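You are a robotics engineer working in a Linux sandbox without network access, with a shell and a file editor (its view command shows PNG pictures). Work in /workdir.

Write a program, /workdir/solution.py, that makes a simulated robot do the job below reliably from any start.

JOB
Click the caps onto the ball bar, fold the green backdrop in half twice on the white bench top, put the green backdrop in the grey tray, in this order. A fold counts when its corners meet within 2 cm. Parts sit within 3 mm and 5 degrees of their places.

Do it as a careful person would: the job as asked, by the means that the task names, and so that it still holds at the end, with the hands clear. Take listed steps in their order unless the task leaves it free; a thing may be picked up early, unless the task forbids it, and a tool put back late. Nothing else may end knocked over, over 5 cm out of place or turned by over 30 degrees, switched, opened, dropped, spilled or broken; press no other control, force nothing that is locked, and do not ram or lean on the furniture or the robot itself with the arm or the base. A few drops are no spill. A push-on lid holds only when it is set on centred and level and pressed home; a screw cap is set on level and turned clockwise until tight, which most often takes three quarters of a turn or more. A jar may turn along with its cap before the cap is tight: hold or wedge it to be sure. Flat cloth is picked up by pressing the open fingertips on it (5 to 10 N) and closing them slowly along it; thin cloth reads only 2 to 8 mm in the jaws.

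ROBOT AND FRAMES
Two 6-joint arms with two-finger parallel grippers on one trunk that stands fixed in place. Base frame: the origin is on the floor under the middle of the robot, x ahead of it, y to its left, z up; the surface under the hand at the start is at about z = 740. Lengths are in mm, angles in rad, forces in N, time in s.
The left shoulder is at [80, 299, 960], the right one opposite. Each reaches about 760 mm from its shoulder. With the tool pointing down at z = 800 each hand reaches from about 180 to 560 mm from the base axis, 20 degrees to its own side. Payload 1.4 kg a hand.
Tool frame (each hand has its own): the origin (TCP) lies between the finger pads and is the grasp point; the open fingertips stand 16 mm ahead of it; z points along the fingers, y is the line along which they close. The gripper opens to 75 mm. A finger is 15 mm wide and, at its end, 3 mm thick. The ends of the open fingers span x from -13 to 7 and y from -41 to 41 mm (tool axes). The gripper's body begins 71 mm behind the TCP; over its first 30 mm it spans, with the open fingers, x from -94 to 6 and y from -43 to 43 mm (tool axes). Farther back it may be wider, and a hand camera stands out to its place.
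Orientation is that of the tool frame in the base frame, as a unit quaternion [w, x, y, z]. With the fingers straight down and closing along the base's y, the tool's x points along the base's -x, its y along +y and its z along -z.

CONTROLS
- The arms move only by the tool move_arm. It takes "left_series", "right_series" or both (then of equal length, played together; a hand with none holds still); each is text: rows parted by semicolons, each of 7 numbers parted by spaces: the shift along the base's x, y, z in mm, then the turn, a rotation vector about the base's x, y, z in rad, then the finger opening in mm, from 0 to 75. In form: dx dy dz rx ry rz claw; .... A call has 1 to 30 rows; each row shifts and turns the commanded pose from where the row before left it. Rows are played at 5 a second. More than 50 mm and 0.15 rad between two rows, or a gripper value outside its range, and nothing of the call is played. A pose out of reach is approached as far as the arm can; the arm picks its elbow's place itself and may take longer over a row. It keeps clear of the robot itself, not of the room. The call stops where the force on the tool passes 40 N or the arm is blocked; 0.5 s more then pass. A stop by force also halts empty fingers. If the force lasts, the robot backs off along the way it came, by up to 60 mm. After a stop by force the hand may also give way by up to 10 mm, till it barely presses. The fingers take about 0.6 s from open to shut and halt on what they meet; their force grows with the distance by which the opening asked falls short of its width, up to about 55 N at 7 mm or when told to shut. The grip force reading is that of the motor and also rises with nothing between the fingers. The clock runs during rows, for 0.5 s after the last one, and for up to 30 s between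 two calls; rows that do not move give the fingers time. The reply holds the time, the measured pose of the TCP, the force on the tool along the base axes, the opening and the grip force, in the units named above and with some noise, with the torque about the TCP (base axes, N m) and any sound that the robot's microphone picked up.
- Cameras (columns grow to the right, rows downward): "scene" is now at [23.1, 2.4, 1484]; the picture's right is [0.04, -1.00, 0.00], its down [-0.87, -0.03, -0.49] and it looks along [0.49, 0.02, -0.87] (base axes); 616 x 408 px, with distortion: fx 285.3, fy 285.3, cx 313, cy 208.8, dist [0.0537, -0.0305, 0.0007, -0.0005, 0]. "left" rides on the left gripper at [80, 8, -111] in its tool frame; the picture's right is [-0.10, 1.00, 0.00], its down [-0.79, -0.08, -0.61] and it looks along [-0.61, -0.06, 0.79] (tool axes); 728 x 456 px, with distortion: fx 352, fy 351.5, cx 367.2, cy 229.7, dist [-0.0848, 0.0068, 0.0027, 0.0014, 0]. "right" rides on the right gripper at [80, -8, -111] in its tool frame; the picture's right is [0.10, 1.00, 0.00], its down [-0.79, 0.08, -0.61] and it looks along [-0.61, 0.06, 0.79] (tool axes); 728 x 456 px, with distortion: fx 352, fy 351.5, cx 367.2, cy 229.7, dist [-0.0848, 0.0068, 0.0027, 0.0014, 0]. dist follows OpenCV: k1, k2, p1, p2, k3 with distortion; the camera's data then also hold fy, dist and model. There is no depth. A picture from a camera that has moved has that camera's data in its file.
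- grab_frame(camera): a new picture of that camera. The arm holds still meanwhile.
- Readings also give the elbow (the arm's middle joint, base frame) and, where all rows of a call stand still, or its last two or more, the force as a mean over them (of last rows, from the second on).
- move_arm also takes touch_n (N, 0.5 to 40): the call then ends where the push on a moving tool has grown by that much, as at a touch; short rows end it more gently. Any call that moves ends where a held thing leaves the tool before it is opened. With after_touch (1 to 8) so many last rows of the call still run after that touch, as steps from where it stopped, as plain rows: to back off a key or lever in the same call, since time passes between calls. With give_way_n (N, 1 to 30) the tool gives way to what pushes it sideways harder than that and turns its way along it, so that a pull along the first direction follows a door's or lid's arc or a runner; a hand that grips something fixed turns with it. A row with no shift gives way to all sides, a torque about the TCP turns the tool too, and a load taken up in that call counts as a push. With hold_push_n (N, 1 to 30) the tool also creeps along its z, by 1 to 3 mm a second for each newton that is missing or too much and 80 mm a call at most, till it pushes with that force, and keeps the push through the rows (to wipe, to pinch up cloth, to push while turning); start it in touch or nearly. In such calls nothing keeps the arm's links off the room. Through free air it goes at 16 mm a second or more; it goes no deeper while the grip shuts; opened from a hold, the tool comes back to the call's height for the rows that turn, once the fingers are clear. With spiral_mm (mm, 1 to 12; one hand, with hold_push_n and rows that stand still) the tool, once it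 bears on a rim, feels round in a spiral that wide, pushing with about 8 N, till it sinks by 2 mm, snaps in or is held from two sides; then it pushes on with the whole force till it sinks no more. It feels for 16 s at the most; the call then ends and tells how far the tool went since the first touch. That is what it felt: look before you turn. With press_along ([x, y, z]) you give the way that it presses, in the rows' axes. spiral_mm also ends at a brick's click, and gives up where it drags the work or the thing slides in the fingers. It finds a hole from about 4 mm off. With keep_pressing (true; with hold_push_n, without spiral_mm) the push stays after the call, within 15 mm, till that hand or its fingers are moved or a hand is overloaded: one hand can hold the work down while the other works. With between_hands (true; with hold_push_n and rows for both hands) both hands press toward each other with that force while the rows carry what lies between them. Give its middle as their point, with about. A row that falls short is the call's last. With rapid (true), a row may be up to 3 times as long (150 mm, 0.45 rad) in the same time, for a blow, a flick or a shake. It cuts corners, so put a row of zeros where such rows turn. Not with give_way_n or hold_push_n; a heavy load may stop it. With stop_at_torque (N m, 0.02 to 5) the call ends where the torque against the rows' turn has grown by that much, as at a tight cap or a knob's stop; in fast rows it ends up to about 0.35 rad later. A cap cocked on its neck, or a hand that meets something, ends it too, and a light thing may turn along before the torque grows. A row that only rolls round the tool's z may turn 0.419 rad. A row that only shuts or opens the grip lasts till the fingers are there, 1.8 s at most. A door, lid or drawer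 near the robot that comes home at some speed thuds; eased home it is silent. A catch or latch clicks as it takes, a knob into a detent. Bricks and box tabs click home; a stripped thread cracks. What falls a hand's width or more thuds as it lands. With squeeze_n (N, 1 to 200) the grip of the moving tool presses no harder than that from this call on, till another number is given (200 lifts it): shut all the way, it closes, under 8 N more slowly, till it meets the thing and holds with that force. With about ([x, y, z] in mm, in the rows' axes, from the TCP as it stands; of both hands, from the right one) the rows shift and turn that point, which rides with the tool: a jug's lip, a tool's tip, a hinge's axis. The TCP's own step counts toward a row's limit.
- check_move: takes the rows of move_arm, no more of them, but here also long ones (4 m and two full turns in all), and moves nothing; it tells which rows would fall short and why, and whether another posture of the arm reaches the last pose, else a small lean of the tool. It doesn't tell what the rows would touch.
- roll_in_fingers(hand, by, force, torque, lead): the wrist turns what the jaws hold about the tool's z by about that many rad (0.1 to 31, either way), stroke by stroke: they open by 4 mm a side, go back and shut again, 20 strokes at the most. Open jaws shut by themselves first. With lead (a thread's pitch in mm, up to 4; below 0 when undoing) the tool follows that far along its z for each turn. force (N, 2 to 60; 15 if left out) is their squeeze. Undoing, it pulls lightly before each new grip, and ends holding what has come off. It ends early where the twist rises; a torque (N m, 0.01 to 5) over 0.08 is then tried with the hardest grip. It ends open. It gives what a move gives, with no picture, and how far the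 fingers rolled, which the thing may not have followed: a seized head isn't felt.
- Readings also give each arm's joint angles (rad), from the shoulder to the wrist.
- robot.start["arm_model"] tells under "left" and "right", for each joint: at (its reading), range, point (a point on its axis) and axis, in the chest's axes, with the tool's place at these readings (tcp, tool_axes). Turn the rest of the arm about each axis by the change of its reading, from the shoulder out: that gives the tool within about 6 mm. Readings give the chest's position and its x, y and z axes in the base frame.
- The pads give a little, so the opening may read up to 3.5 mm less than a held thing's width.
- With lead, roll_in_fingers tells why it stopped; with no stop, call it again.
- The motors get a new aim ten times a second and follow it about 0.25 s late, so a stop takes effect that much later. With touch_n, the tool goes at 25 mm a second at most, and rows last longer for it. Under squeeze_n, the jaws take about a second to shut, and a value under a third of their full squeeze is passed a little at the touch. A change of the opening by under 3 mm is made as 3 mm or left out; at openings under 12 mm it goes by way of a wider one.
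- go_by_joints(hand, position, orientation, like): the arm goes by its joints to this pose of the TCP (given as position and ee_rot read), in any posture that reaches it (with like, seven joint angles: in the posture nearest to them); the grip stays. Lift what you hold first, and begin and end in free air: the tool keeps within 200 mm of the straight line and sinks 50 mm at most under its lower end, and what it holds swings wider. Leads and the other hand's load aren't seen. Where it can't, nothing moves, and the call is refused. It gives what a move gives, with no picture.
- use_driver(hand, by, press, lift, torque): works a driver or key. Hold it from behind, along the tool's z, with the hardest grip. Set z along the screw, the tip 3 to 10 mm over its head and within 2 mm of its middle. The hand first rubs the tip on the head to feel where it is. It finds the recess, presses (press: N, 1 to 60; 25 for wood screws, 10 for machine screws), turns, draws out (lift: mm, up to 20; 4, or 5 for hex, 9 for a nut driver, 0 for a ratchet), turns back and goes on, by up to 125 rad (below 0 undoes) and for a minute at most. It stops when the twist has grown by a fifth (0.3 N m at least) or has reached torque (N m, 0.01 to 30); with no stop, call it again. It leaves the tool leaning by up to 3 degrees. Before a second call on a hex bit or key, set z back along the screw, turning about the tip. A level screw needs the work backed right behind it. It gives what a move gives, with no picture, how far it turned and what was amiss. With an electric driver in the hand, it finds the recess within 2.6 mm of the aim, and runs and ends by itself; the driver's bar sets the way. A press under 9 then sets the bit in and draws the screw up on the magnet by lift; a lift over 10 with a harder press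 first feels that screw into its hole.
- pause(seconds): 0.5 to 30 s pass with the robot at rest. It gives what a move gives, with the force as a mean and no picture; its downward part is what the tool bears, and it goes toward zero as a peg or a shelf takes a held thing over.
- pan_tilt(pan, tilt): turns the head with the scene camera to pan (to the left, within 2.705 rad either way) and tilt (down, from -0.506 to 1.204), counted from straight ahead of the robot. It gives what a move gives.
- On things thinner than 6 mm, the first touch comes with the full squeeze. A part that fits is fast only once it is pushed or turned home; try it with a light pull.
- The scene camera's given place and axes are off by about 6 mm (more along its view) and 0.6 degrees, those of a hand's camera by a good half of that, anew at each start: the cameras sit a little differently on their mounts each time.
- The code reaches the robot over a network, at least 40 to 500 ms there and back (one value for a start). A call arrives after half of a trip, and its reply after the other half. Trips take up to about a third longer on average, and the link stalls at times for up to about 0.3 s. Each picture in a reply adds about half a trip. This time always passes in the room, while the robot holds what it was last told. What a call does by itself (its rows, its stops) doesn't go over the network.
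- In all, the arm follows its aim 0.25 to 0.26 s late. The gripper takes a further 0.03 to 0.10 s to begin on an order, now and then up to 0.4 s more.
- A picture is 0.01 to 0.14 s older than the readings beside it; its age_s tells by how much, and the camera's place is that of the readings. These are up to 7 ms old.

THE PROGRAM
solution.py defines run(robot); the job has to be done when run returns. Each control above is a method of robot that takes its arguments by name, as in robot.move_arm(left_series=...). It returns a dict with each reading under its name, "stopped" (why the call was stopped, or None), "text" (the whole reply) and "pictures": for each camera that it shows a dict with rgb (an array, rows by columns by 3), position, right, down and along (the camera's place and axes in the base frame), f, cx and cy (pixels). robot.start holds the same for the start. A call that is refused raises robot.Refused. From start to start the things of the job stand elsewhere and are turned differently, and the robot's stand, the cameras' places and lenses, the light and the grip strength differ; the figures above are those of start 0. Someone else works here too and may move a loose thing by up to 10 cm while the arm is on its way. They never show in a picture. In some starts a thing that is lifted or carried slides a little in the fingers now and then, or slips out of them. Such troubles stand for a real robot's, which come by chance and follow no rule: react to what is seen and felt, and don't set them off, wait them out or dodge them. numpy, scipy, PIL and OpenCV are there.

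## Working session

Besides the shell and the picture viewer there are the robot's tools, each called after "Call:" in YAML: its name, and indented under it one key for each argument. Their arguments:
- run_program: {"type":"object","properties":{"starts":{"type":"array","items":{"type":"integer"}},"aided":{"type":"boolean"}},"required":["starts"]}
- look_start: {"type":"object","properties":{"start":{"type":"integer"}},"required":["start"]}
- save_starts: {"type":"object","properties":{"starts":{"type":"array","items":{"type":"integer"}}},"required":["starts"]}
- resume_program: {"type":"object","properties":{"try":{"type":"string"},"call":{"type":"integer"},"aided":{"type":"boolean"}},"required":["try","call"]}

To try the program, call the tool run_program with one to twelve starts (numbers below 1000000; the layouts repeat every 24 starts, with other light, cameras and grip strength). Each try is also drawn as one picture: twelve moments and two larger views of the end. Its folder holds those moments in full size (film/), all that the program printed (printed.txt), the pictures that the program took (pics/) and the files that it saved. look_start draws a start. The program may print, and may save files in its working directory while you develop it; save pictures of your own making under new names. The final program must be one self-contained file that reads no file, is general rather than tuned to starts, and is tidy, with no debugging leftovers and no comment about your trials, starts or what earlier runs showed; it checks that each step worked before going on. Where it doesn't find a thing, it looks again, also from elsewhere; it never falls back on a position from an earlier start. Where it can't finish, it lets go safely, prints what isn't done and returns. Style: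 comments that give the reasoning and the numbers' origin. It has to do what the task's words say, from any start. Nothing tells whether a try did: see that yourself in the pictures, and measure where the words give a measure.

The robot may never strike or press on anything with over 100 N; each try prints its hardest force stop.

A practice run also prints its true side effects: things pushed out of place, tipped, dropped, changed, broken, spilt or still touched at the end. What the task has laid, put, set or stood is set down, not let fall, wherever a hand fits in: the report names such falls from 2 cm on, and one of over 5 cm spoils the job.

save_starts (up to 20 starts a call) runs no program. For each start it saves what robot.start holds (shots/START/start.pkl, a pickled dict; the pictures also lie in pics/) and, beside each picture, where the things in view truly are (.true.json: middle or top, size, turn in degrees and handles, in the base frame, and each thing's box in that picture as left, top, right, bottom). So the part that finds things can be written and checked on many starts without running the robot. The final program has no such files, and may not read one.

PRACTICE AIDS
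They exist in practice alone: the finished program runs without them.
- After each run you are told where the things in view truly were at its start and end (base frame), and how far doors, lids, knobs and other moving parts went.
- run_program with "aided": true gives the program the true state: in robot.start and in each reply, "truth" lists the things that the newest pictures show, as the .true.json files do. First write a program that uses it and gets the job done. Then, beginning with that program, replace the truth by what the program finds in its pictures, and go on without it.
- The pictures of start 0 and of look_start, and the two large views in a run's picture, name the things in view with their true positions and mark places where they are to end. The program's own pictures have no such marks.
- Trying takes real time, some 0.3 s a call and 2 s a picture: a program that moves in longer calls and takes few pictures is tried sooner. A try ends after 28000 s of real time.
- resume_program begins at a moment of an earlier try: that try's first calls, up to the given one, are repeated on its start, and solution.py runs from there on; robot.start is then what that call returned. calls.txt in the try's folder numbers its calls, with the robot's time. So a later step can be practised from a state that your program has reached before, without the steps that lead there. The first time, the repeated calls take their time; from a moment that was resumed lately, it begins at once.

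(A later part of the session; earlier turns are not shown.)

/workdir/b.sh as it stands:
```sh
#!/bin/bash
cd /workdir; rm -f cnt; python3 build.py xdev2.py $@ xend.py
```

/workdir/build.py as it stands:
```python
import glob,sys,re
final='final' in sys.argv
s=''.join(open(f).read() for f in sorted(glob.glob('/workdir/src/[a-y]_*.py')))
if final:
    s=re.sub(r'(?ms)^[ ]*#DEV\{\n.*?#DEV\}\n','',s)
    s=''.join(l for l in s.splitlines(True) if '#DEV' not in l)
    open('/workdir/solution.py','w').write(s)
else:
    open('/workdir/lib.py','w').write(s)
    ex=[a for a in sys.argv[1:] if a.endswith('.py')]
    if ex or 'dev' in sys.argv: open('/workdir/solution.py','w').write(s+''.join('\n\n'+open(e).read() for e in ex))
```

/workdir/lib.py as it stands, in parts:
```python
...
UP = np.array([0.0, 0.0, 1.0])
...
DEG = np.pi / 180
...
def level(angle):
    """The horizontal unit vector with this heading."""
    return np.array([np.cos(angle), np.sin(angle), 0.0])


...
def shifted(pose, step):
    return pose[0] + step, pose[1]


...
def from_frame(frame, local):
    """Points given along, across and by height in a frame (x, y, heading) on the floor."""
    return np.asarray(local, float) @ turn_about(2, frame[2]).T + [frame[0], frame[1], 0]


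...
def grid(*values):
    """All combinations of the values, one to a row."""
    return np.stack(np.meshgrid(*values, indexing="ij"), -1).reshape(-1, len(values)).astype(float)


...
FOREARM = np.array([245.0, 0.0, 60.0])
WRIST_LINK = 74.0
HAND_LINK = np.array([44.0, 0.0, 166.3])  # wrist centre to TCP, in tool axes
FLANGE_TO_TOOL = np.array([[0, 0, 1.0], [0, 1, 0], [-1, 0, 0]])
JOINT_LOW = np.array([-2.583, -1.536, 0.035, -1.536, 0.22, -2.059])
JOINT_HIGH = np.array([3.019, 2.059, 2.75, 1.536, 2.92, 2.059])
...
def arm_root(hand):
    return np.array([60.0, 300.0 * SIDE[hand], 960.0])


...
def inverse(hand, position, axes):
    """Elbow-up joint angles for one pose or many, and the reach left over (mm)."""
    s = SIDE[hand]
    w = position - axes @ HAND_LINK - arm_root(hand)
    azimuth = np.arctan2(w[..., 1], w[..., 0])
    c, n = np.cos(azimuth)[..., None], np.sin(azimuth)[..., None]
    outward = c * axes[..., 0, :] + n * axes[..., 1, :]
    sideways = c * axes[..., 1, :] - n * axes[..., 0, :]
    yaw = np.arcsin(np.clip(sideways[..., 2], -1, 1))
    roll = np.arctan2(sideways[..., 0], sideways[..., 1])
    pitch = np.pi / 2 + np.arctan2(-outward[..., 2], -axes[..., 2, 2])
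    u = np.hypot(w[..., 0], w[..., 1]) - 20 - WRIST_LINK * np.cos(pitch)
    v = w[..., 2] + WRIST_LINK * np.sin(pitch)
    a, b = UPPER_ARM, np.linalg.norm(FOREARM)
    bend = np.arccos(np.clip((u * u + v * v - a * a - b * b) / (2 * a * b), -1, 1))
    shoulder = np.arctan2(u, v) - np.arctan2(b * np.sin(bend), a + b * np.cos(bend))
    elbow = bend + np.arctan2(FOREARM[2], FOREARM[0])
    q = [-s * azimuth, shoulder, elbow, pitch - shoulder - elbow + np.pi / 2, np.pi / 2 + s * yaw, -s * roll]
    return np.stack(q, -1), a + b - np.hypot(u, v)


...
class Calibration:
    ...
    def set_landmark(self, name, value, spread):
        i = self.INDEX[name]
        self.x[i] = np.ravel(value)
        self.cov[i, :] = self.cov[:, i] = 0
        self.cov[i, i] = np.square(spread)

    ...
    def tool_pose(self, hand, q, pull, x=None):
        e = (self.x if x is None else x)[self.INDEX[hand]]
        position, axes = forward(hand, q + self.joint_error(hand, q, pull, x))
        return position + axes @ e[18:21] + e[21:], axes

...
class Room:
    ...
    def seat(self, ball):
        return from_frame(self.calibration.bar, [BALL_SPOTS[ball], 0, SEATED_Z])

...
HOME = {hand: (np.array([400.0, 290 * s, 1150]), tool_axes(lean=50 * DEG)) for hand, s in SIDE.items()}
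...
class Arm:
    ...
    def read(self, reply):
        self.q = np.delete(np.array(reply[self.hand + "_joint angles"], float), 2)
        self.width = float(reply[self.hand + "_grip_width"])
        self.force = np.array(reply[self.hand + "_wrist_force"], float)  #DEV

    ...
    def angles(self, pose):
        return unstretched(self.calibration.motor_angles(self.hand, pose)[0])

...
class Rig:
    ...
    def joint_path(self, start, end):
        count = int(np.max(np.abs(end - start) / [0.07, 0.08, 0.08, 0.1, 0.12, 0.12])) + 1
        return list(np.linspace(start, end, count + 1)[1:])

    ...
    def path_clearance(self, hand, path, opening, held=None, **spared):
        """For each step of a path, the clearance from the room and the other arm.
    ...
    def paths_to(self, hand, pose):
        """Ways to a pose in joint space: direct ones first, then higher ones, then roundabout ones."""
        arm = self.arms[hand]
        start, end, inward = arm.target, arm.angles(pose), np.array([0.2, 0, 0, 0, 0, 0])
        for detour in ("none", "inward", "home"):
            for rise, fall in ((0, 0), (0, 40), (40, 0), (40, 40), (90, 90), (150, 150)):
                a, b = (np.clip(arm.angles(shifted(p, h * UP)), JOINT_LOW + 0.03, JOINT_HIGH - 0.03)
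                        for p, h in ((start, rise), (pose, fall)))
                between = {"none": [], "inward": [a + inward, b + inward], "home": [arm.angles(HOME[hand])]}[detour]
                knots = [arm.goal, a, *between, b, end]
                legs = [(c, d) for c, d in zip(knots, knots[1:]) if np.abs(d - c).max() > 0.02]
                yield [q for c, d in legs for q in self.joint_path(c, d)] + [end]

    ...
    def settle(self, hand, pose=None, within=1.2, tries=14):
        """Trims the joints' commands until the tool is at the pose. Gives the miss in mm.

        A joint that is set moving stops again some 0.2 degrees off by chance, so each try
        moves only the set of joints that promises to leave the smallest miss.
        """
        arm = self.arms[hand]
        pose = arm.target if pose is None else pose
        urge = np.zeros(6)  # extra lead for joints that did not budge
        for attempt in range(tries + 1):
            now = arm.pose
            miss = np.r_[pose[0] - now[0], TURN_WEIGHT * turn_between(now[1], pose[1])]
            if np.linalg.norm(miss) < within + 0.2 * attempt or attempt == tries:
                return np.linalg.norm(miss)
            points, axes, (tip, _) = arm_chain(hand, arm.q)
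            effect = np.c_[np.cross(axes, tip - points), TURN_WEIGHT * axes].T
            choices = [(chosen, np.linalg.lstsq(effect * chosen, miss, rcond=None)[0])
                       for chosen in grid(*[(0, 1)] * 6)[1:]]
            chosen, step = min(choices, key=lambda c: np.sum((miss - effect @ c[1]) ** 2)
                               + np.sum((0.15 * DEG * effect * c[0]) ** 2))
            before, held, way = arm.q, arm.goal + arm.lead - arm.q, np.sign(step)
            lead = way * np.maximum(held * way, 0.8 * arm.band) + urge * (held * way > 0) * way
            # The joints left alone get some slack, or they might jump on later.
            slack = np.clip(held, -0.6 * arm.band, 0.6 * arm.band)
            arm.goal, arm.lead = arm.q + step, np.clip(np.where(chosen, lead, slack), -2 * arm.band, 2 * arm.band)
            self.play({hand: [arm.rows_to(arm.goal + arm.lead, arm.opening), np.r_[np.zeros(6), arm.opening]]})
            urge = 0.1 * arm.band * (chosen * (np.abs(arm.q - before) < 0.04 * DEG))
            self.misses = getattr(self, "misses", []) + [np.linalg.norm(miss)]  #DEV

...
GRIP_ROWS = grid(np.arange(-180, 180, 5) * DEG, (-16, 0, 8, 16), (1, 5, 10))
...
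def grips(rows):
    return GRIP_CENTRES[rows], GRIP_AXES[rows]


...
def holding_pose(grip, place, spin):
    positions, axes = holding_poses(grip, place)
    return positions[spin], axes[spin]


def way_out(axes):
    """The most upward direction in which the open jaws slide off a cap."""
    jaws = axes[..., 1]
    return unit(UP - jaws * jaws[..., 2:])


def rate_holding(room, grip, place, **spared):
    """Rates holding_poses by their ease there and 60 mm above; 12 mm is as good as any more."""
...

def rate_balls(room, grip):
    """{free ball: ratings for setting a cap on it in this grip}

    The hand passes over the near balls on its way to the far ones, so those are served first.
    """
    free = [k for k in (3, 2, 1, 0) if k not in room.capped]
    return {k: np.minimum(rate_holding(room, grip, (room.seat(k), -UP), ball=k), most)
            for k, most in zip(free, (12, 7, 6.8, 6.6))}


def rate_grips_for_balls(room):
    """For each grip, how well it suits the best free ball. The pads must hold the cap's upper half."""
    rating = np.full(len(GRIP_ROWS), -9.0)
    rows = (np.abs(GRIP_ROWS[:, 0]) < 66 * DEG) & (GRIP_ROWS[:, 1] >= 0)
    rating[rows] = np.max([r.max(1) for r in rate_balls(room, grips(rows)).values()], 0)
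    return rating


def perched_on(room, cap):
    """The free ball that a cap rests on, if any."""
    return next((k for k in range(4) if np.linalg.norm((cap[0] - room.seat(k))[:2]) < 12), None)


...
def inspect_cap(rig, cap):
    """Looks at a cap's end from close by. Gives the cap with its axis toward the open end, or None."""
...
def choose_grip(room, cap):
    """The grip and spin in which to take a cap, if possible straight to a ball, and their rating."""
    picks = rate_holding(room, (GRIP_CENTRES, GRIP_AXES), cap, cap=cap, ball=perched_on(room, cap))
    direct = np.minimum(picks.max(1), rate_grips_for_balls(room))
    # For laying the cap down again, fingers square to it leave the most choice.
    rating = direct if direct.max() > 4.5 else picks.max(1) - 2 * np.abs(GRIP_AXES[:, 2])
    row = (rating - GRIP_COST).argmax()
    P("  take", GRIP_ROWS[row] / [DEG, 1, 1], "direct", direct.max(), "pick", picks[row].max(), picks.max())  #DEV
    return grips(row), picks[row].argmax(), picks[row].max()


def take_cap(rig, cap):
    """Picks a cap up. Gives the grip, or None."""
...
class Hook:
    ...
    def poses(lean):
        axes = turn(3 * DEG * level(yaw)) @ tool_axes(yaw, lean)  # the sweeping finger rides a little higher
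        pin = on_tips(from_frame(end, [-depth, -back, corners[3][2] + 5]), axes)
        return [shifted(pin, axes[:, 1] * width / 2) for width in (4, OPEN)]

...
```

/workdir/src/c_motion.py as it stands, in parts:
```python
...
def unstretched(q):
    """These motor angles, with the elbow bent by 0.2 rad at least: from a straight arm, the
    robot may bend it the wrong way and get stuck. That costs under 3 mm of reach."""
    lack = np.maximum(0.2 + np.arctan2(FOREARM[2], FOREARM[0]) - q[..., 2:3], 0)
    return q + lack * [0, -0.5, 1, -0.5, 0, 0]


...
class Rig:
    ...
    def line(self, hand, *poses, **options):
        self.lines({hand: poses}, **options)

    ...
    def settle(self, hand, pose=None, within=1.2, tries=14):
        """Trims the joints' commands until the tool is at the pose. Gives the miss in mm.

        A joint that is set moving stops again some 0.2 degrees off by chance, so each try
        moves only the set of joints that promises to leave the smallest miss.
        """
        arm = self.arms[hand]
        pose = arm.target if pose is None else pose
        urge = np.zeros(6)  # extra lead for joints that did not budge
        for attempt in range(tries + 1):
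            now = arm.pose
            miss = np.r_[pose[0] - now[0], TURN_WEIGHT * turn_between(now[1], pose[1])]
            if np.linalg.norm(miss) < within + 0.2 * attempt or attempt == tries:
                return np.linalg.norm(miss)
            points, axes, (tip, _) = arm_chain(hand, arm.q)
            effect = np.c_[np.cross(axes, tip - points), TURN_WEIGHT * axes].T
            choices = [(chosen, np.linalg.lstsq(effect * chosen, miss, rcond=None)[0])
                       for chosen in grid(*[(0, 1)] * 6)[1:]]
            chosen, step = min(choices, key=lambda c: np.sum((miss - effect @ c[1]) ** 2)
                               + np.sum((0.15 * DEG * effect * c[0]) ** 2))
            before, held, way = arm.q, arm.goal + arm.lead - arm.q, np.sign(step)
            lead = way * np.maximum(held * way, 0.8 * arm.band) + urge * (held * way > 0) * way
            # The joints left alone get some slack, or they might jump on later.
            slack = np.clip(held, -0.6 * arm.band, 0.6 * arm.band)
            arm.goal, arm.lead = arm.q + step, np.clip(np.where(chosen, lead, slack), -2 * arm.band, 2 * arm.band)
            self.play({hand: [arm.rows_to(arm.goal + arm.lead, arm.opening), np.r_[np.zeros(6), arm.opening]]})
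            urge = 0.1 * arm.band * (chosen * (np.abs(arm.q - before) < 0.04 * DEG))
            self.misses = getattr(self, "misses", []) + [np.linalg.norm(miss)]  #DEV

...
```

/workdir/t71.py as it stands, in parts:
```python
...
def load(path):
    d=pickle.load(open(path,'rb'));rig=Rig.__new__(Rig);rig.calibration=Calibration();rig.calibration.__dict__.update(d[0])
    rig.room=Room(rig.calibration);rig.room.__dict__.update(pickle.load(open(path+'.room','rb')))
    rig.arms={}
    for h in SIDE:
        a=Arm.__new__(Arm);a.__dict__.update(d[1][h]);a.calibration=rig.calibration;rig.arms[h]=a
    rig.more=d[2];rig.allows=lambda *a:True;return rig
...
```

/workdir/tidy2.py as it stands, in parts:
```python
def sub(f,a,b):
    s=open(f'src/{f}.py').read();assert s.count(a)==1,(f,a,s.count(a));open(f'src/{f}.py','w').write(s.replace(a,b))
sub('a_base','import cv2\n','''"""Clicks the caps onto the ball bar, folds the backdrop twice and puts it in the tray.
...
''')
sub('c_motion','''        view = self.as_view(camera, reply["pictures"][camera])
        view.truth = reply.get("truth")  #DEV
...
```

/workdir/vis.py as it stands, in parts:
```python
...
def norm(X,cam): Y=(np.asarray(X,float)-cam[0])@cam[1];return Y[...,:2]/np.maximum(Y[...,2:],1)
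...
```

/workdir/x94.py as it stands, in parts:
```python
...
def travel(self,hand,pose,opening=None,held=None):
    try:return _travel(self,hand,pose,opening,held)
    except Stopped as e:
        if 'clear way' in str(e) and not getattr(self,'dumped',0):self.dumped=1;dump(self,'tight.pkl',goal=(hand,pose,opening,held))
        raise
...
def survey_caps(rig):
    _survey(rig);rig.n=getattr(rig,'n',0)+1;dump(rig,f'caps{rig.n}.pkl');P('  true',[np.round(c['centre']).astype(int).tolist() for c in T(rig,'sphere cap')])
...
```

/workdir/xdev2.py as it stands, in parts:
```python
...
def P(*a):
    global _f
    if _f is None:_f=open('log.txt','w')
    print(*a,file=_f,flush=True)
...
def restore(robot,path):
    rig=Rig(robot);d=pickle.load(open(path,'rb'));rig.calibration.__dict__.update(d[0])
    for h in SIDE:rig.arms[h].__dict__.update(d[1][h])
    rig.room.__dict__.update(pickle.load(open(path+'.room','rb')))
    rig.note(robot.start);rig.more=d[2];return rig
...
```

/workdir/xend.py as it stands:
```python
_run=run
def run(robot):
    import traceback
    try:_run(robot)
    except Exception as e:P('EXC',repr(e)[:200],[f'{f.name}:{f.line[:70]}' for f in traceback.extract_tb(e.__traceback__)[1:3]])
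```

```bash
cd /workdir && cat > tidy3.py <<'EOF'
def sub(f,a,b):
    s=open(f'src/{f}.py').read();assert s.count(a)==1,(f,a,s.count(a));open(f'src/{f}.py','w').write(s.replace(a,b))
sub('d_caps','def rate_balls(room, grip):','def rate_balls(room, grip, cap=None):')
sub('d_caps','''rate_holding(room, grip, (room.seat(k), -UP), ball=k), most)''','''rate_holding(room, grip, (room.seat(k), -UP), cap=cap, ball=k), most)''')
sub('d_caps','''def rate_grips_for_balls(room):
    """For each grip, how well it suits the best free ball. The pads must hold the cap's upper half."""''','''def rate_grips_for_balls(room, cap=None):
    """For each grip, how well it suits the best free ball. The pads must hold the cap's upper half.

    `cap` is the one to be carried, and so no longer in the way by then.
    """''')
sub('d_caps','rate_balls(room, grips(rows)).values()','rate_balls(room, grips(rows), cap).values()')
sub('d_caps','direct = np.minimum(picks.max(1), rate_grips_for_balls(room))','direct = np.minimum(picks.max(1), rate_grips_for_balls(room, cap))')
EOF
python3 tidy3.py; python3 build.py; cat > t73.py <<'E'
from t71 import *
import time
from multiprocessing import Pool
def new_paths(self,hand,pose):
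    arm = self.arms[hand]
    start, end, inward = arm.target, arm.angles(pose), np.array([0.2, 0, 0, 0, 0, 0])
    for detour in range(6):
        for rise, fall in ((0, 0), (0, 40), (40, 0), (40, 40), (90, 90), (150, 150)):
            a, b = (np.clip(arm.angles(shifted(p, h * UP)), JOINT_LOW + 0.03, JOINT_HIGH - 0.03) for p, h in ((start, rise), (pose, fall)))
            between = [[], [a + inward, b + inward], [a + inward], [b + inward], [(a+b)/2+inward],[arm.angles(HOME[hand])]][detour]
            knots = [arm.goal, a, *between, b, end]
            legs = [(c, d) for c, d in zip(knots, knots[1:]) if np.abs(d - c).max() > 0.02]
            yield [q for c, d in legs for q in self.joint_path(c, d)] + [end]
def job(bar):
    rig=load('runs/213_start224/tight.pkl');room=rig.room;room.caps=[];room.capped={2}
    room.frame=np.array([*bar,0.]);rig.calibration.set_landmark('bar',room.frame,1);arm=rig.arms['left'];arm.lead=np.zeros(6)
    rng=np.random.default_rng(1);poses=[]
    while len(poses)<40:
        if rng.random()<.3:c=(room.seat(rng.choice([0,1,3])),-UP);kw=dict(ball=perched_on(room,c))
        else:c=(from_frame(room.frame,[rng.uniform(-150,280),rng.uniform(60,180),759]),level(rng.uniform(0,7)));kw={}
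        k=rng.integers(len(GRIP_ROWS));r=rate_holding(room,grips(k),c,**kw)
        if r.max()>4:p=holding_pose(grips(k),c,r.argmax());poses.append(shifted(p,60*way_out(p[1])))
    res=[]
    for i,p in enumerate(poses):
        for a,b in ((p,HOME['left']),(HOME['left'],p),(p,poses[i-1])):
            arm.goal=arm.angles(a);ends=rig.path_clearance('left',[arm.goal,arm.angles(b)],58).min()-2;g=[]
            for path in new_paths(rig,'left',b):
                g.append(rig.path_clearance('left',path,58).min()-min(20,ends))
                if g[-1]>=0 and len(g)<=12:break
            g=np.array(g+[-99]*(36-len(g))).reshape(6,6).max(1)+min(20,ends);res.append([*g,min(20,ends)])
    res=np.array(res);o=[]
    for use in ([0,1,5],[0,1,2,3,5],[0,1,4,5],[0,1,2,3,4,5]):
        m=res[:,use].max(1);o.append((int((m<=2).sum()),int((m<np.minimum(res[:,6],8)).sum())))
    return bar,o
if __name__=='__main__':
    with Pool(4) as p:
        for r in p.map(job,[(533,190),(533,240),(483,290),(483,240),(433,290),(383,290),(433,390),(483,340)]):print(r)
E
nproc; time OMP_NUM_THREADS=1 python3 t73.py; grep -ho "ball bar middle \[[0-9., ]*\]" -r runs/21[23]*/printed.txt 2>/dev/null | sort | uniq -c | head
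```

```text
2
((533, 190), [(6, 6), (0, 0), (0, 0), (0, 0)])
((533, 240), [(0, 0), (0, 0), (0, 0), (0, 0)])
((483, 290), [(0, 0), (0, 0), (0, 0), (0, 0)])
((483, 240), [(0, 0), (0, 0), (0, 0), (0, 0)])
((433, 290), [(0, 0), (0, 0), (0, 0), (0, 0)])
((383, 290), [(0, 0), (0, 0), (0, 0), (0, 0)])
((433, 390), [(0, 0), (0, 0), (0, 0), (0, 0)])
((483, 340), [(0, 0), (0, 0), (0, 0), (0, 0)])
real	0m38.798s
user	1m1.564s
sys	0m3.855s
```

```bash
cd /workdir && for s in 220 4 13 15 39; do echo == $s; grep "true\|  roll\|SLOW\|STOP\|take\|rolled" runs/213_start$s/log.txt | cut -c1-170; done
```

```text
== 220
  true [[381, 436, 759], [459, 395, 759], [662, 305, 759], [773, 303, 759]]
  take [-50.  16.   1.] direct 11.571962912195282 pick 11.746152001761551 11.849086584977032
  true [[588, 290, 783], [459, 395, 759], [662, 305, 759], [773, 303, 759]]
  take [90.  8.  1.] direct -9.0 pick 11.972169820337374 11.974685572644384
  true [[588, 290, 783], [440, 403, 759], [662, 305, 759], [773, 303, 759]]
  take [-45.   8.   1.] direct 11.495318776857452 pick 11.474994727171687 11.597814284499638
  true [[588, 290, 783], [518, 289, 783], [662, 305, 759], [773, 303, 759]]
  take [100.   0.  10.] direct -9.0 pick 9.248384538891992 9.248384538891992
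  SLOWSETTLE [ 3.3  3.5  6.1  5.   4.4 14.   8.8  8.4  8.4  8.7  8.3  7.8  7.7  7.4] [-0.06, 1.29, 0.62, 0.8, 1.56, 0.94]
  true [[588, 290, 783], [518, 289, 783], [797, 230, 759], [773, 303, 759]]
  take [-40.  16.  10.] direct 7.929389038317643 pick 7.929389038317643 7.929389038317643
  SLOWSETTLE [ 8.1 16.6  5.7 26.4  8.6 34.  12.4  4.2  8.9  9.2  9.2] [-0.02, 1.38, 0.66, 0.18, 1.39, -0.56]
  true [[588, 290, 783], [518, 289, 783], [797, 230, 759], [448, 289, 783]]
  take [150. -16.  10.] direct -70.46627858677981 pick -70.46627858677981 -70.46627858677981
  roll [-0.9  0.5 -0. ] -28.740144993683792 -112.24188915983034 2.3978808661937023 34.0 12.0 30.0 [  4.7  70.  -60. ]
  rolled t 331.7 [754.3 233.1 786.6] e [ 1.2 -2.5  5.9] [-0.3 -1.3  0.2] F [11.9 -2.  -5.5] w 0.0 [([771.0, 244.0, 759.0], 152.0, 90)]
  true [[588, 290, 783], [518, 289, 783], [769, 245, 759], [448, 289, 783]]
  take [150. -16.  10.] direct -36.47950165522464 pick -36.47950165522464 -36.47950165522464
  roll [-0.9  0.5 -0. ] 0.7652664505726516 -78.16032900960867 2.9542501672754575 34.0 0.0 26.0 [-14.3  54.   90. ]
  rolled t 363.8 [734.2 249.6 787.5] e [ 4.2 -3.8 10.2] [-0.3 -1.9 -0.5] F [11.4 -2.9 -4. ] w 0.0 [([744.0, 258.0, 759.0], 153.0, 90)]
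  true [[588, 290, 783], [518, 289, 783], [742, 258, 759], [448, 289, 783]]
  take [150. -16.  10.] direct -10.515501131181377 pick -10.515501131181377 -10.515501131181377
  roll [-0.9  0.5 -0. ] 9.999700696238586 -52.320645537444456 2.447557956747005 34.0 0.0 20.0 [-13.4  42.   90. ]
  rolled t 401.8 [709.9 259.9 779.3] e [ 4.2 -5.6  5.9] [-0.4 -0.9 -1. ] F [13.1 -3.9 -3. ] w 0.0 [([706.0, 277.0, 759.0], -27.0, 89)]
  true [[588, 290, 783], [518, 289, 783], [705, 278, 759], [448, 289, 783]]
  take [-120.  -16.   10.] direct -9.0 pick 5.68898885109158 5.68898885109158
  SLOWSETTLE [ 3.   3.5 15.8 10.9 16.6 12.2  7.  28.1] [0.26, 1.48, 0.43, 0.86, 2.06, -1.85]
  true [[588, 290, 783], [518, 289, 783], [408, 401, 759], [448, 289, 783]]
  take [-50.  16.   5.] direct 11.720447810256339 pick 11.542685619404974 11.830438568479584
  true [[588, 289, 783], [518, 289, 783], [378, 289, 783], [448, 289, 783]]
== 4
  true [[381, 436, 759], [459, 395, 759], [662, 305, 759], [773, 303, 759]]
  take [-50.  16.   1.] direct 11.572260201186085 pick 11.7435468518894 11.844562574870316
  true [[588, 290, 783], [459, 395, 759], [662, 305, 759], [773, 303, 759]]
  take [90.  8.  1.] direct -9.0 pick 11.971656528439983 11.974216974853476
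  true [[588, 290, 783], [446, 407, 759], [662, 305, 759], [773, 303, 759]]
  take [110.  16.  10.] direct -9.0 pick 8.12406818597695 8.12406818597695
  true [[588, 290, 783], [446, 407, 759], [599, 367, 759], [773, 303, 759]]
  take [-45.   8.   1.] direct 11.578115107741933 pick 11.573993815144041 11.595921265368194
  true [[588, 290, 783], [446, 407, 759], [518, 290, 783], [773, 303, 759]]
  take [-45.   8.   1.] direct 11.495696915547127 pick 11.475682128074014 11.59676481122376
  true [[588, 290, 783], [448, 290, 783], [518, 290, 783], [773, 303, 759]]
  take [-40.   8.  10.] direct 1.0405403137432379 pick 0.7993377184710561 1.0405403137432379
  roll [-0.5 -0.9  0. ] 12.676685670736243 -1.38152723354048 5.172008433365743 30.0 0.0 20.0 [ -9.6  66.  -90. ]
  rolled t 325.9 [738.9 288.9 759.4] e [-4.2 -0.6 -8.3] [-0.   1.2 -0.2] F [13.3  2.4 -7. ] w 0.0 [([759.0, 260.0, 759.0], -98.0, 90)]
  true [[588, 290, 783], [448, 290, 783], [518, 290, 783], [759, 260, 759]]
  take [-40.   0.   1.] direct -0.20733488404044165 pick -0.9603463554241659 -0.20733488404044165
  roll [-0.1 -1.   0. ] 2.414862832046988 0.4250339646459694 7.002575550678191 26.0 0.0 20.0 [-13.3  54.  -90. ]
  rolled t 360.4 [737.7 236.7 763.2] e [-4.6 -0.9 -7.1] [ 0.4  1.1 -0.2] F [16.6  1.1 -5.3] w 0.0 [([753.0, 207.0, 759.0], 84.0, 89)]
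  true [[588, 290, 783], [448, 290, 783], [518, 290, 783], [753, 208, 759]]
  take [-40.  16.  10.] direct 11.417353298521892 pick 11.417353298521892 11.417353298521892
  true [[588, 290, 783], [448, 290, 783], [518, 290, 783], [378, 290, 783]]
== 13
  true [[421, 440, 759], [780, 318, 759], [340, 428, 759], [630, 377, 759]]
  take [-90.   0.   1.] direct -0.8448828241018171 pick 11.767067819041163 11.78885784521777
  true [[421, 440, 759], [780, 318, 759], [521, 439, 759], [630, 377, 759]]
  take [-55.  16.   5.] direct 8.77142085155233 pick 8.77142085155233 11.639397219751357
  true [[588, 290, 783], [780, 318, 759], [521, 439, 759], [630, 377, 759]]
  take [-45.   8.   1.] direct 11.656358747898894 pick 11.65201567458048 11.707064413192834
  true [[588, 290, 783], [780, 318, 759], [518, 290, 783], [630, 377, 759]]
  take [115.   0.   1.] direct -9.0 pick 11.967502071355678 11.969875549286076
  true [[588, 290, 783], [780, 318, 759], [518, 290, 783], [521, 370, 759]]
  take [-45.   8.   1.] direct 11.563572542482754 pick 11.543058028708291 11.605160484614037
  true [[588, 290, 783], [780, 318, 759], [518, 290, 783], [448, 290, 783]]
  take [165.   0.   5.] direct -9.0 pick -0.4245233801561007 -0.4245233801561007
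  roll [-0.6  0.8 -0. ] 0.876849843633126 -2.135429239569674 3.5103842016733555 34.0 0.0 20.0 [ 1.6 66.  60. ]
  rolled t 375.0 [749.2 329.7 773.5] e [ 2.5 -4.2  2.3] [-0.1 -0.8 -0.6] F [12.  -0.3 -4.5] w 0.0 [([765.0, 349.0, 759.0], -77.0, 90)]
  true [[588, 290, 783], [765, 347, 759], [518, 290, 783], [448, 290, 783]]
  take [145.   0.   1.] direct -9.0 pick -0.9484689606308212 -0.547276487845982
  roll [-0.2  1.  -0. ] 11.909135137384146 -0.6806417663023496 5.303751479047328 26.0 0.0 20.0 [-6. 46. 90.]
  rolled t 415.9 [738.6 374.6 765.9] e [-1.5  0.3 -6.6] [-0.4  0.6 -0.3] F [14.6  1.5 -4.5] w 0.0 [([764.0, 394.0, 759.0], 83.0, 90)]
  true [[588, 290, 783], [764, 394, 759], [518, 290, 783], [448, 290, 783]]
  take [140. -16.  10.] direct -9.0 pick 11.375063491440246 11.375063491440246
  true [[588, 290, 783], [401, 409, 759], [518, 290, 783], [448, 290, 783]]
  take [60.  8.  5.] direct 11.670269874760836 pick 11.667197276114672 11.819941741272705
  true [[588, 290, 783], [378, 290, 783], [518, 290, 783], [448, 290, 783]]
== 15
  true [[350, 372, 759], [578, 387, 759], [447, 442, 759], [781, 329, 759]]
  take [105.   8.   1.] direct -0.425110131526322 pick 11.699155914388431 11.712268331408454
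  true [[360, 366, 759], [578, 387, 759], [447, 442, 759], [781, 329, 759]]
  take [90.  8.  1.] direct -9.0 pick 11.98225182710275 11.983144541825947
  true [[360, 366, 759], [578, 387, 759], [449, 404, 759], [781, 329, 759]]
  take [60.  8. 10.] direct 11.71668881179017 pick 11.711965491693919 11.71668881179017
  true [[360, 366, 759], [578, 387, 759], [588, 290, 783], [781, 329, 759]]
  take [-45.   8.   1.] direct 11.641401616485677 pick 11.883109459147455 11.88939134205095
  true [[360, 366, 759], [518, 290, 783], [588, 290, 783], [781, 329, 759]]
  take [-45.   8.   1.] direct 11.494860955185642 pick 11.470287039621324 11.607931912046528
  true [[448, 290, 783], [518, 290, 783], [588, 290, 783], [781, 329, 759]]
  take [-15.  16.  10.] direct -44.88533320844872 pick -44.88533320844872 -44.88533320844872
  roll [-0.9  0.5  0. ] -5.007024306143793 -85.00548229331899 2.9124738693490784 34.0 -12.0 30.0 [ 12.1  70.  -60. ]
  rolled t 309.4 [743.4 325.  787.5] e [ 2.1 -3.4  7.3] [-0.  -1.4 -0.4] F [11.7 -0.1 -4.2] w 0.0 [([765.0, 339.0, 759.0], 150.0, 90)]
  true [[448, 290, 783], [518, 290, 783], [588, 290, 783], [769, 336, 759]]
  take [-15.  16.  10.] direct -27.286923331342237 pick -27.286923331342237 -27.286923331342237
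  roll [-0.9  0.5  0. ] 0.7267069314933242 -66.64965678280822 1.0803356857898052 34.0 -12.0 24.0 [ 12.7  62.  -60. ]
  rolled t 341.1 [738.9 333.2 788.4] e [ 6.4 -3.8 12.5] [-0.2 -2.5 -0.7] F [12.8 -0.7 -3.3] w 0.0 [([756.0, 350.0, 759.0], 149.0, 90)]
  true [[448, 290, 783], [518, 290, 783], [588, 290, 783], [754, 351, 759]]
  take [-15.  16.  10.] direct -5.997829990589798 pick -5.997829990589798 -5.997829990589798
  roll [-0.9  0.5  0. ] 4.338453362302718 -44.681357741171865 1.5444717831297048 34.0 -12.0 20.0 [ 4. 62. 30.]
  rolled t 374.4 [725.1 344.4 787.2] e [ 7.4 -4.5 13.9] [-0.1 -2.8 -0.8] F [11.8 -1.7 -3.4] w 0.0 [([737.0, 364.0, 759.0], 146.0, 90)]
  true [[448, 290, 783], [518, 290, 783], [588, 290, 783], [736, 364, 759]]
  take [-30.   8.   1.] direct -0.3963979656847434 pick -0.7691525197361193 -0.3963979656847434
  roll [-0.8  0.6  0. ] 1.169710684598222 -11.55704449300098 2.988124090033363 34.0 0.0 20.0 [15.2 62.  60. ]
  rolled t 407.8 [716.4 362.8 785.4] e [ 8.5 -4.9 13.5] [ 0.  -2.7 -0.6] F [12.7 -1.8 -3.9] w 0.0 [([719.0, 380.0, 759.0], -36.0, 90)]
  true [[448, 290, 783], [518, 290, 783], [588, 290, 783], [721, 378, 759]]
  take [-40.   0.   1.] direct 1.2889270898894987 pick -1.102063122767924 1.2889270898894987
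  roll [-0.8  0.6  0. ] 1.0676206950190006 -2.160399232737171 4.048513187927834 34.0 0.0 20.0 [ 6.5 54.  30. ]
  rolled t 444.6 [699.9 386.4 778.1] e [ 6.5 -1.8  3.4] [ 0.1 -1.  -0.3] F [14.   0.2 -3.4] w 0.0 [([694.0, 404.0, 759.0], -38.0, 90)]
  true [[448, 290, 783], [518, 290, 783], [588, 290, 783], [684, 411, 759]]
  take [-45.   8.   5.] direct -0.29300188127891236 pick -0.29300188127891236 -0.29300188127891236
  roll [-0.8  0.6  0. ] 12.95783269942482 -1.725150950645177 4.773571356940938 26.0 0.0 20.0 [19.9 42.  60. ]
STOPPED stopped in row 15 (left hand): the arm was blocked; the commanded pose is now the measured one
  true [[448, 290, 783], [518, 290, 783], [588, 290, 783], [677, 416, 759]]
  take [-65.   8.   1.] direct -0.3798262653202081 pick -1.5461516870869654 -0.27351594233739907
  roll [-0.8  0.6  0. ] 13.131491610449451 -1.7198302965456127 4.081192919113061 26.0 0.0 20.0 [10.4 34.  90. ]
  rolled t 506.4 [654.6 421.  778.7] e [ 8.  -5.   4.2] [ 0.  -1.9 -0.6] F [13.1 -0.4 -2.6] w 0.0 [([646.0, 443.0, 759.0], -36.0, 90)]
  true [[448, 290, 783], [518, 290, 783], [588, 290, 783], [642, 445, 759]]
  take [-45.   0.   1.] direct 8.659229732753877 pick 8.659229732753877 11.821584621122676
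  true [[448, 290, 783], [518, 290, 783], [588, 290, 783], [378, 290, 783]]
== 39
  true [[350, 372, 759], [578, 387, 759], [447, 442, 759], [781, 329, 759]]
  take [105.   0.   1.] direct -0.7774935912108836 pick 11.694146304455067 11.714137981227218
  true [[367, 371, 759], [578, 387, 759], [447, 442, 759], [781, 329, 759]]
  true [[367, 371, 759], [578, 387, 759], [437, 341, 759], [781, 329, 759]]
  take [-50.   8.  10.] direct 8.704489043007094 pick 9.23691224695357 11.565427195061886
  true [[367, 371, 759], [578, 387, 759], [588, 289, 783], [781, 329, 759]]
  take [-45.   8.   1.] direct 11.64056473339817 pick 11.882510565390696 11.888868940739904
  true [[367, 371, 759], [518, 290, 783], [588, 289, 783], [781, 329, 759]]
  take [-45.   8.   1.] direct 11.501422829746419 pick 11.478017413302513 11.61068305153008
  SLOWSETTLE [6.1 5.6 4.5 3.8 3.6 3.8 3.6 3.6] [0.38, 0.96, 1.33, 1.29, 2.32, -1.0]
  true [[448, 290, 783], [518, 290, 783], [588, 289, 783], [781, 329, 759]]
  take [-20.  16.  10.] direct -45.740612253640904 pick -45.740612253640904 -45.740612253640904
  roll [-0.9  0.5  0. ] -5.668671126141474 -86.0139551001699 3.9207672923572012 34.0 -12.0 30.0 [ 12.4  70.  -60. ]
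  rolled t 320.3 [738.9 328.8 785.3] e [ 2.2 -2.6  4. ] [-0.2 -1.7 -0. ] F [12.2  0.3 -4.8] w 0.0 [([763.0, 340.0, 759.0], 151.0, 90)]
  true [[448, 290, 783], [518, 290, 783], [588, 289, 783], [752, 346, 759]]
  take [-20.  16.  10.] direct -11.206564876885771 pick -11.206564876885771 -11.206564876885771
  roll [-0.9  0.5  0. ] 2.0964031860979544 -50.84596901937137 2.9381985923076743 34.0 -12.0 22.0 [ 3.8 62.  30. ]
  rolled t 353.5 [719.6 341.7 788.5] e [ 7.8 -3.1 12.3] [ 0.1 -2.9 -0.2] F [11.6  0.1 -4. ] w 0.0 [([733.0, 359.0, 759.0], 146.0, 90)]
  true [[448, 290, 783], [518, 290, 783], [588, 289, 783], [722, 366, 759]]
  take [-40.  16.  10.] direct 5.90098911191008 pick 5.90098911191008 5.90098911191008
  true [[448, 290, 783], [518, 290, 783], [588, 289, 783], [378, 290, 783]]
```

```bash
cd /workdir && cat > tidy4.py <<'EOF'
def sub(f,a,b):
    s=open(f'src/{f}.py').read();assert s.count(a)==1,(f,a,s.count(a));open(f'src/{f}.py','w').write(s.replace(a,b))
sub('c_motion','''        """Ways to a pose in joint space: direct ones first, then higher ones, then roundabout ones."""''','''        """Ways to a pose in joint space: direct ones first, then higher ones, then roundabout ones.

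        Turning the arm inward takes its elbow round the rack's post.
        """''')
sub('c_motion','for detour in ("none", "inward", "home"):','for detour in ("none", "halfway", "all the way", "first", "last", "home"):')
sub('c_motion','''                between = {"none": [], "inward": [a + inward, b + inward], "home": [arm.angles(HOME[hand])]}[detour]
''','''                between = {"none": [], "halfway": [(a + b) / 2 + inward], "all the way": [a + inward, b + inward],
                           "first": [a + inward], "last": [b + inward], "home": [arm.angles(HOME[hand])]}[detour]
''')
sub('c_motion','''            urge = 0.1 * arm.band''','''            if getattr(self, "verbose", 0): P("    S", miss, chosen.astype(int), "step", step / DEG, "got", (arm.q - before) / DEG, "lead", arm.lead / DEG, "pull", arm.pull, "q2 %.2f" % arm.q[2])  #DEV
            urge = 0.1 * arm.band''')
EOF
python3 tidy4.py; grep -n "survey" runs/213_start220/log.txt | cut -c1-60; grep "grab_frame" runs/213_start220/calls.txt | sed -n 14,30p | tr '\n' ';'
cat > x95.py <<'E'
def run(robot):
    rig=restore(robot,'/workdir/runs/213_start220/caps4.pkl');rig.verbose=1;room=rig.room
    for k in range(2):
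        cap=min(room.caps,key=lambda c:np.linalg.norm(c[0]-arm_root('left')))
        seen=inspect_cap(rig,cap);room.caps=[seen if o is cap else o for o in room.caps]
        grip=take_cap(rig,seen);P('GOT',grip)
        if grip is not None:break
        survey_caps(rig)
E
./b.sh x94.py x95.py
```

```text
2:survey 47.9 set() [[380.0, 437.0, 759.0], [456.0, 395.0, 7
15:survey 103.9 {3} [[456.0, 395.0, 759.0], [770.0, 305.0, 7
24:survey 149.2 {3} [[437.0, 404.0, 759.0], [770.0, 306.0, 7
37:survey 202.5 {2, 3} [[770.0, 305.0, 759.0], [660.0, 306.0
44:survey 248.3 {2, 3} [[769.0, 304.0, 759.0], [793.0, 230.0
58:survey 310.0 {1, 2, 3} [[793.0, 230.0, 759.0]] [479.9 289
65:survey 338.2 {1, 2, 3} [[765.0, 245.0, 759.0]] [480.  289
72:survey 370.2 {1, 2, 3} [[738.0, 258.0, 759.0]] [480.1 289
79:survey 408.3 {1, 2, 3} [[701.0, 278.0, 759.0]] [480.1 289
89:survey 462.6 {1, 2, 3} [[406.0, 401.0, 759.0]] [480.  289
102:survey 511.6 {0, 1, 2, 3} [] [480.6 289.7   0. ]
61 104.0 s grab_frame;64 107.4 s grab_frame;68 117.6 s grab_frame;76 128.0 s grab_frame;84 149.3 s grab_frame;87 153.8 s grab_frame;91 164.3 s grab_frame;100 175.2 s grab_frame;103 179.4 s grab_frame;119 202.6 s grab_frame;122 206.7 s grab_frame;126 213.8 s grab_frame;156 248.4 s grab_frame;159 253.1 s grab_frame;163 260.4 s grab_frame;182 282.4 s grab_frame;185 289.4 s grab_frame;
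```

Call:
resume_program:
  try: "213_start220"
  call: 119
  aided: true

```text
start 220: the program ran to its end; ended at 224 s after 14 calls; force stops 0; side effects: bd cap2 is still touched; picture: runs/214_start220/film.png
truly, at the start (base frame, mm): sphere cap middle [381.0, 436.0, 759.0], turned -113.0 degrees; sphere cap middle [459.0, 395.0, 759.0], turned 19.0 degrees; sphere cap middle [662.0, 305.0, 759.0], turned 58.0 degrees; sphere cap middle [773.0, 303.0, 759.0], turned 151.0 degrees; green backdrop middle [551.0, 37.0, 741.0], its own corners [[384.0, 213.0, 741.0], [413.0, -165.0, 741.0], [720.0, -139.0, 741.0], [687.0, 237.0, 742.0]], 99% lying open; white bench top top [598.0, -295.0, 740.0], turned -90.0 degrees; tray top [534.0, -341.0, 744.0], turned -90.0 degrees; ball bar middle [483.0, 290.0, 771.0], turned -90.0 degrees
truly, at the end (base frame, mm): sphere cap middle [588.0, 290.0, 783.0], turned -105.0 degrees; sphere cap middle [518.0, 289.0, 783.0], turned -105.0 degrees; sphere cap middle [643.0, 311.0, 808.0], turned -14.0 degrees; sphere cap middle [773.0, 303.0, 759.0], turned 151.0 degrees; green backdrop middle [551.0, 37.0, 741.0], its own corners [[384.0, 213.0, 741.0], [413.0, -165.0, 741.0], [720.0, -139.0, 741.0], [687.0, 237.0, 742.0]], 99% lying open; white bench top top [598.0, -295.0, 740.0], turned -90.0 degrees; tray top [534.0, -341.0, 744.0], turned -90.0 degrees; ball bar middle [483.0, 289.0, 771.0], turned -90.0 degrees; grey tray middle [534.0, -341.0, 752.0], turned -90.0 degrees
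```

```bash
cd /workdir && cut -c1-250 runs/214_start220/log.txt
```

```text
  inspect (array([658.6, 304.7, 759.2]), array([0.5, 0.8, 0. ])) (np.float32(0.889013), np.float64(0.9894736842105263)) 0.7158565963400498 0.7280334728033473 -0.12196652719665267
  take [100.   0.  10.] direct -9.0 pick 9.518487461005455 9.518487461005455
  above [ 0.8  0.8 -0.7] 0.9999996291855194
    S [-2.6 -0.7  1.8 -0.2  0.5 -0.1] [0 0 1 1 1 0] step [ 0.   0.  -0.6  1.3 -0.2  0. ] got [ 0.1  0.2 -1.8  1.4 -0.2  0.1] lead [ 0.2  1.2 -0.8  1.  -0.8  0.4] pull [ 0.9  1.   0.9  1.  -1.   0.9] q2 0.66
    S [-5.2  0.2 -5.3 -0.   1.  -0.1] [0 0 1 1 0 1] step [ 0.   0.   0.8  0.3  0.  -0.3] got [ 0.   0.2  0.6  0.3  0.1 -0.1] lead [ 0.2  1.   0.8  1.  -0.6 -0.6] pull [ 0.9  0.8  1.   1.  -1.  -1. ] q2 0.67
  at t 220.5 [656.8 306.8 768.4] e [ 1.4 -0.2  0.6] [ 0.  -0.5  0. ] F [-18.6   0.2   3.4] w 58.0 [([662.0, 305.0, 759.0], 58.0, 90)]
GOT (array([ 0.,  0., 10.]), array([ 1. ,  0. , -0.2]))
```

```bash
cd /workdir; grep -h "SLOWSETTLE" runs/213_*/log.txt | cut -c1-170
```

```text
  SLOWSETTLE [ 3.3  3.5  6.1  5.   4.4 14.   8.8  8.4  8.4  8.7  8.3  7.8  7.7  7.4] [-0.06, 1.29, 0.62, 0.8, 1.56, 0.94]
  SLOWSETTLE [ 8.1 16.6  5.7 26.4  8.6 34.  12.4  4.2  8.9  9.2  9.2] [-0.02, 1.38, 0.66, 0.18, 1.39, -0.56]
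  SLOWSETTLE [ 3.   3.5 15.8 10.9 16.6 12.2  7.  28.1] [0.26, 1.48, 0.43, 0.86, 2.06, -1.85]
  SLOWSETTLE [6.1 5.6 4.5 3.8 3.6 3.8 3.6 3.6] [0.38, 0.96, 1.33, 1.29, 2.32, -1.0]
  SLOWSETTLE [6.6 5.6 7.1 2.4 4.2 4.1 3.4 5. ] [0.34, 1.22, 0.78, 1.2, 2.5, -1.5]
```

```bash
cd /workdir && sed -n '/def settle/,/urge = 0.1/p' src/c_motion.py > /tmp/old_settle.txt && cat > tidy5.py <<'EOF'
def sub(f,a,b):
    s=open(f'src/{f}.py').read();assert s.count(a)==1,(f,a,s.count(a));open(f'src/{f}.py','w').write(s.replace(a,b))
sub('c_motion','''        A joint that is set moving stops again some 0.2 degrees off by chance, so each try
        moves only the set of joints that promises to leave the smallest miss.
''','''        A joint that is set moving stops again some 0.2 degrees and a tenth of its step off by
        chance, so each try moves only the set of joints that promises to leave the smallest miss.
        A nearly straight elbow errs more: there, a mm of the commanded pose is a degree or more.
''')
sub('c_motion','''            choices = [(chosen, np.linalg.lstsq(effect * chosen, miss, rcond=None)[0])
                       for chosen in grid(*[(0, 1)] * 6)[1:]]
            chosen, step = min(choices, key=lambda c: np.sum((miss - effect @ c[1]) ** 2)
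                               + np.sum((0.15 * DEG * effect * c[0]) ** 2))
''','''            lever, scatter = np.linalg.norm(effect, axis=0), np.full(6, 0.15 * DEG)
            scatter[2] *= (0.7 / np.clip(arm.q[2] - STRAIGHT_ELBOW, 0.1, 0.7)) ** 3
            choices = []
            for chosen in grid(*[(0, 1)] * 6)[1:]:
                step, left = np.linalg.lstsq(np.r_[effect * chosen, np.diag(0.1 * lever)], np.r_[miss, np.zeros(6)],
                                             rcond=None)[:2]
                choices.append((left[0] + chosen @ (scatter * lever) ** 2, chosen, step))
            _, chosen, step = min(choices, key=lambda choice: choice[0])
''')
sub('c_motion','lack = np.maximum(0.2 + np.arctan2(FOREARM[2], FOREARM[0]) - q[..., 2:3], 0)','lack = np.maximum(0.2 + STRAIGHT_ELBOW - q[..., 2:3], 0)')
sub('a_base','elbow = bend + np.arctan2(FOREARM[2], FOREARM[0])','elbow = bend + STRAIGHT_ELBOW')
sub('a_base','WRIST_LINK = 74.0\n',"STRAIGHT_ELBOW = np.arctan2(FOREARM[2], FOREARM[0])  # the elbow's reading with the arm at full stretch\nWRIST_LINK = 74.0\n")
EOF
python3 tidy5.py; (echo "class Old:"; cat /tmp/old_settle.txt; cat <<'E'
def run(robot):
    rig=restore(robot,'/workdir/runs/213_start220/caps4.pkl');arm=rig.arms['left']
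    Q=[[-0.06,1.15,0.62,0.8,1.56,0.94],[-0.02,1.24,0.66,0.18,1.39,-0.56],[0.26,1.34,0.45,0.86,2.06,-1.85],[0.34,1.08,0.78,1.2,2.5,-1.5],[0.2,0.7,1.3,1.0,1.8,0.3]]
    for q in Q:
        pose=rig.calibration.tool_pose('left',np.array(q),0.0)
        rig.travel('left',shifted(pose,25*UP),58)
        for k in range(3):
          for name,f in (('old',Old.settle),('new',_settle)):
            rig.line('left',shifted(pose,24*UP),step=8);rig.line('left',pose,step=6);rig.misses=[]
            rig.verbose=(k==0 and q[2]<.7)
            f(rig,'left',pose,2.0,6);P(name,q[2],np.array(rig.misses))
E
) > x96.py; ./b.sh x94.py x96.py
```

```text
(no output)
```

Call:
resume_program:
  try: "213_start220"
  call: 119
  aided: true

```text
start 220: the program ran to its end; ended at 333 s after 103 calls; force stops 0; side effects: none; picture: runs/215_start220/film.png
truly, at the start (base frame, mm): sphere cap middle [381.0, 436.0, 759.0], turned -113.0 degrees; sphere cap middle [459.0, 395.0, 759.0], turned 19.0 degrees; sphere cap middle [662.0, 305.0, 759.0], turned 58.0 degrees; sphere cap middle [773.0, 303.0, 759.0], turned 151.0 degrees; green backdrop middle [551.0, 37.0, 741.0], its own corners [[384.0, 213.0, 741.0], [413.0, -165.0, 741.0], [720.0, -139.0, 741.0], [687.0, 237.0, 742.0]], 99% lying open; white bench top top [598.0, -295.0, 740.0], turned -90.0 degrees; tray top [534.0, -341.0, 744.0], turned -90.0 degrees; ball bar middle [483.0, 290.0, 771.0], turned -90.0 degrees
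truly, at the end (base frame, mm): sphere cap middle [588.0, 290.0, 783.0], turned -105.0 degrees; sphere cap middle [773.0, 303.0, 759.0], turned 151.0 degrees; green backdrop middle [551.0, 37.0, 741.0], its own corners [[384.0, 213.0, 741.0], [413.0, -165.0, 741.0], [720.0, -139.0, 741.0], [687.0, 237.0, 742.0]], 99% lying open; white bench top top [598.0, -295.0, 740.0], turned -90.0 degrees; tray top [534.0, -341.0, 744.0], turned -90.0 degrees; ball bar middle [483.0, 289.0, 771.0], turned -90.0 degrees; grey tray middle [534.0, -341.0, 752.0], turned -90.0 degrees
```

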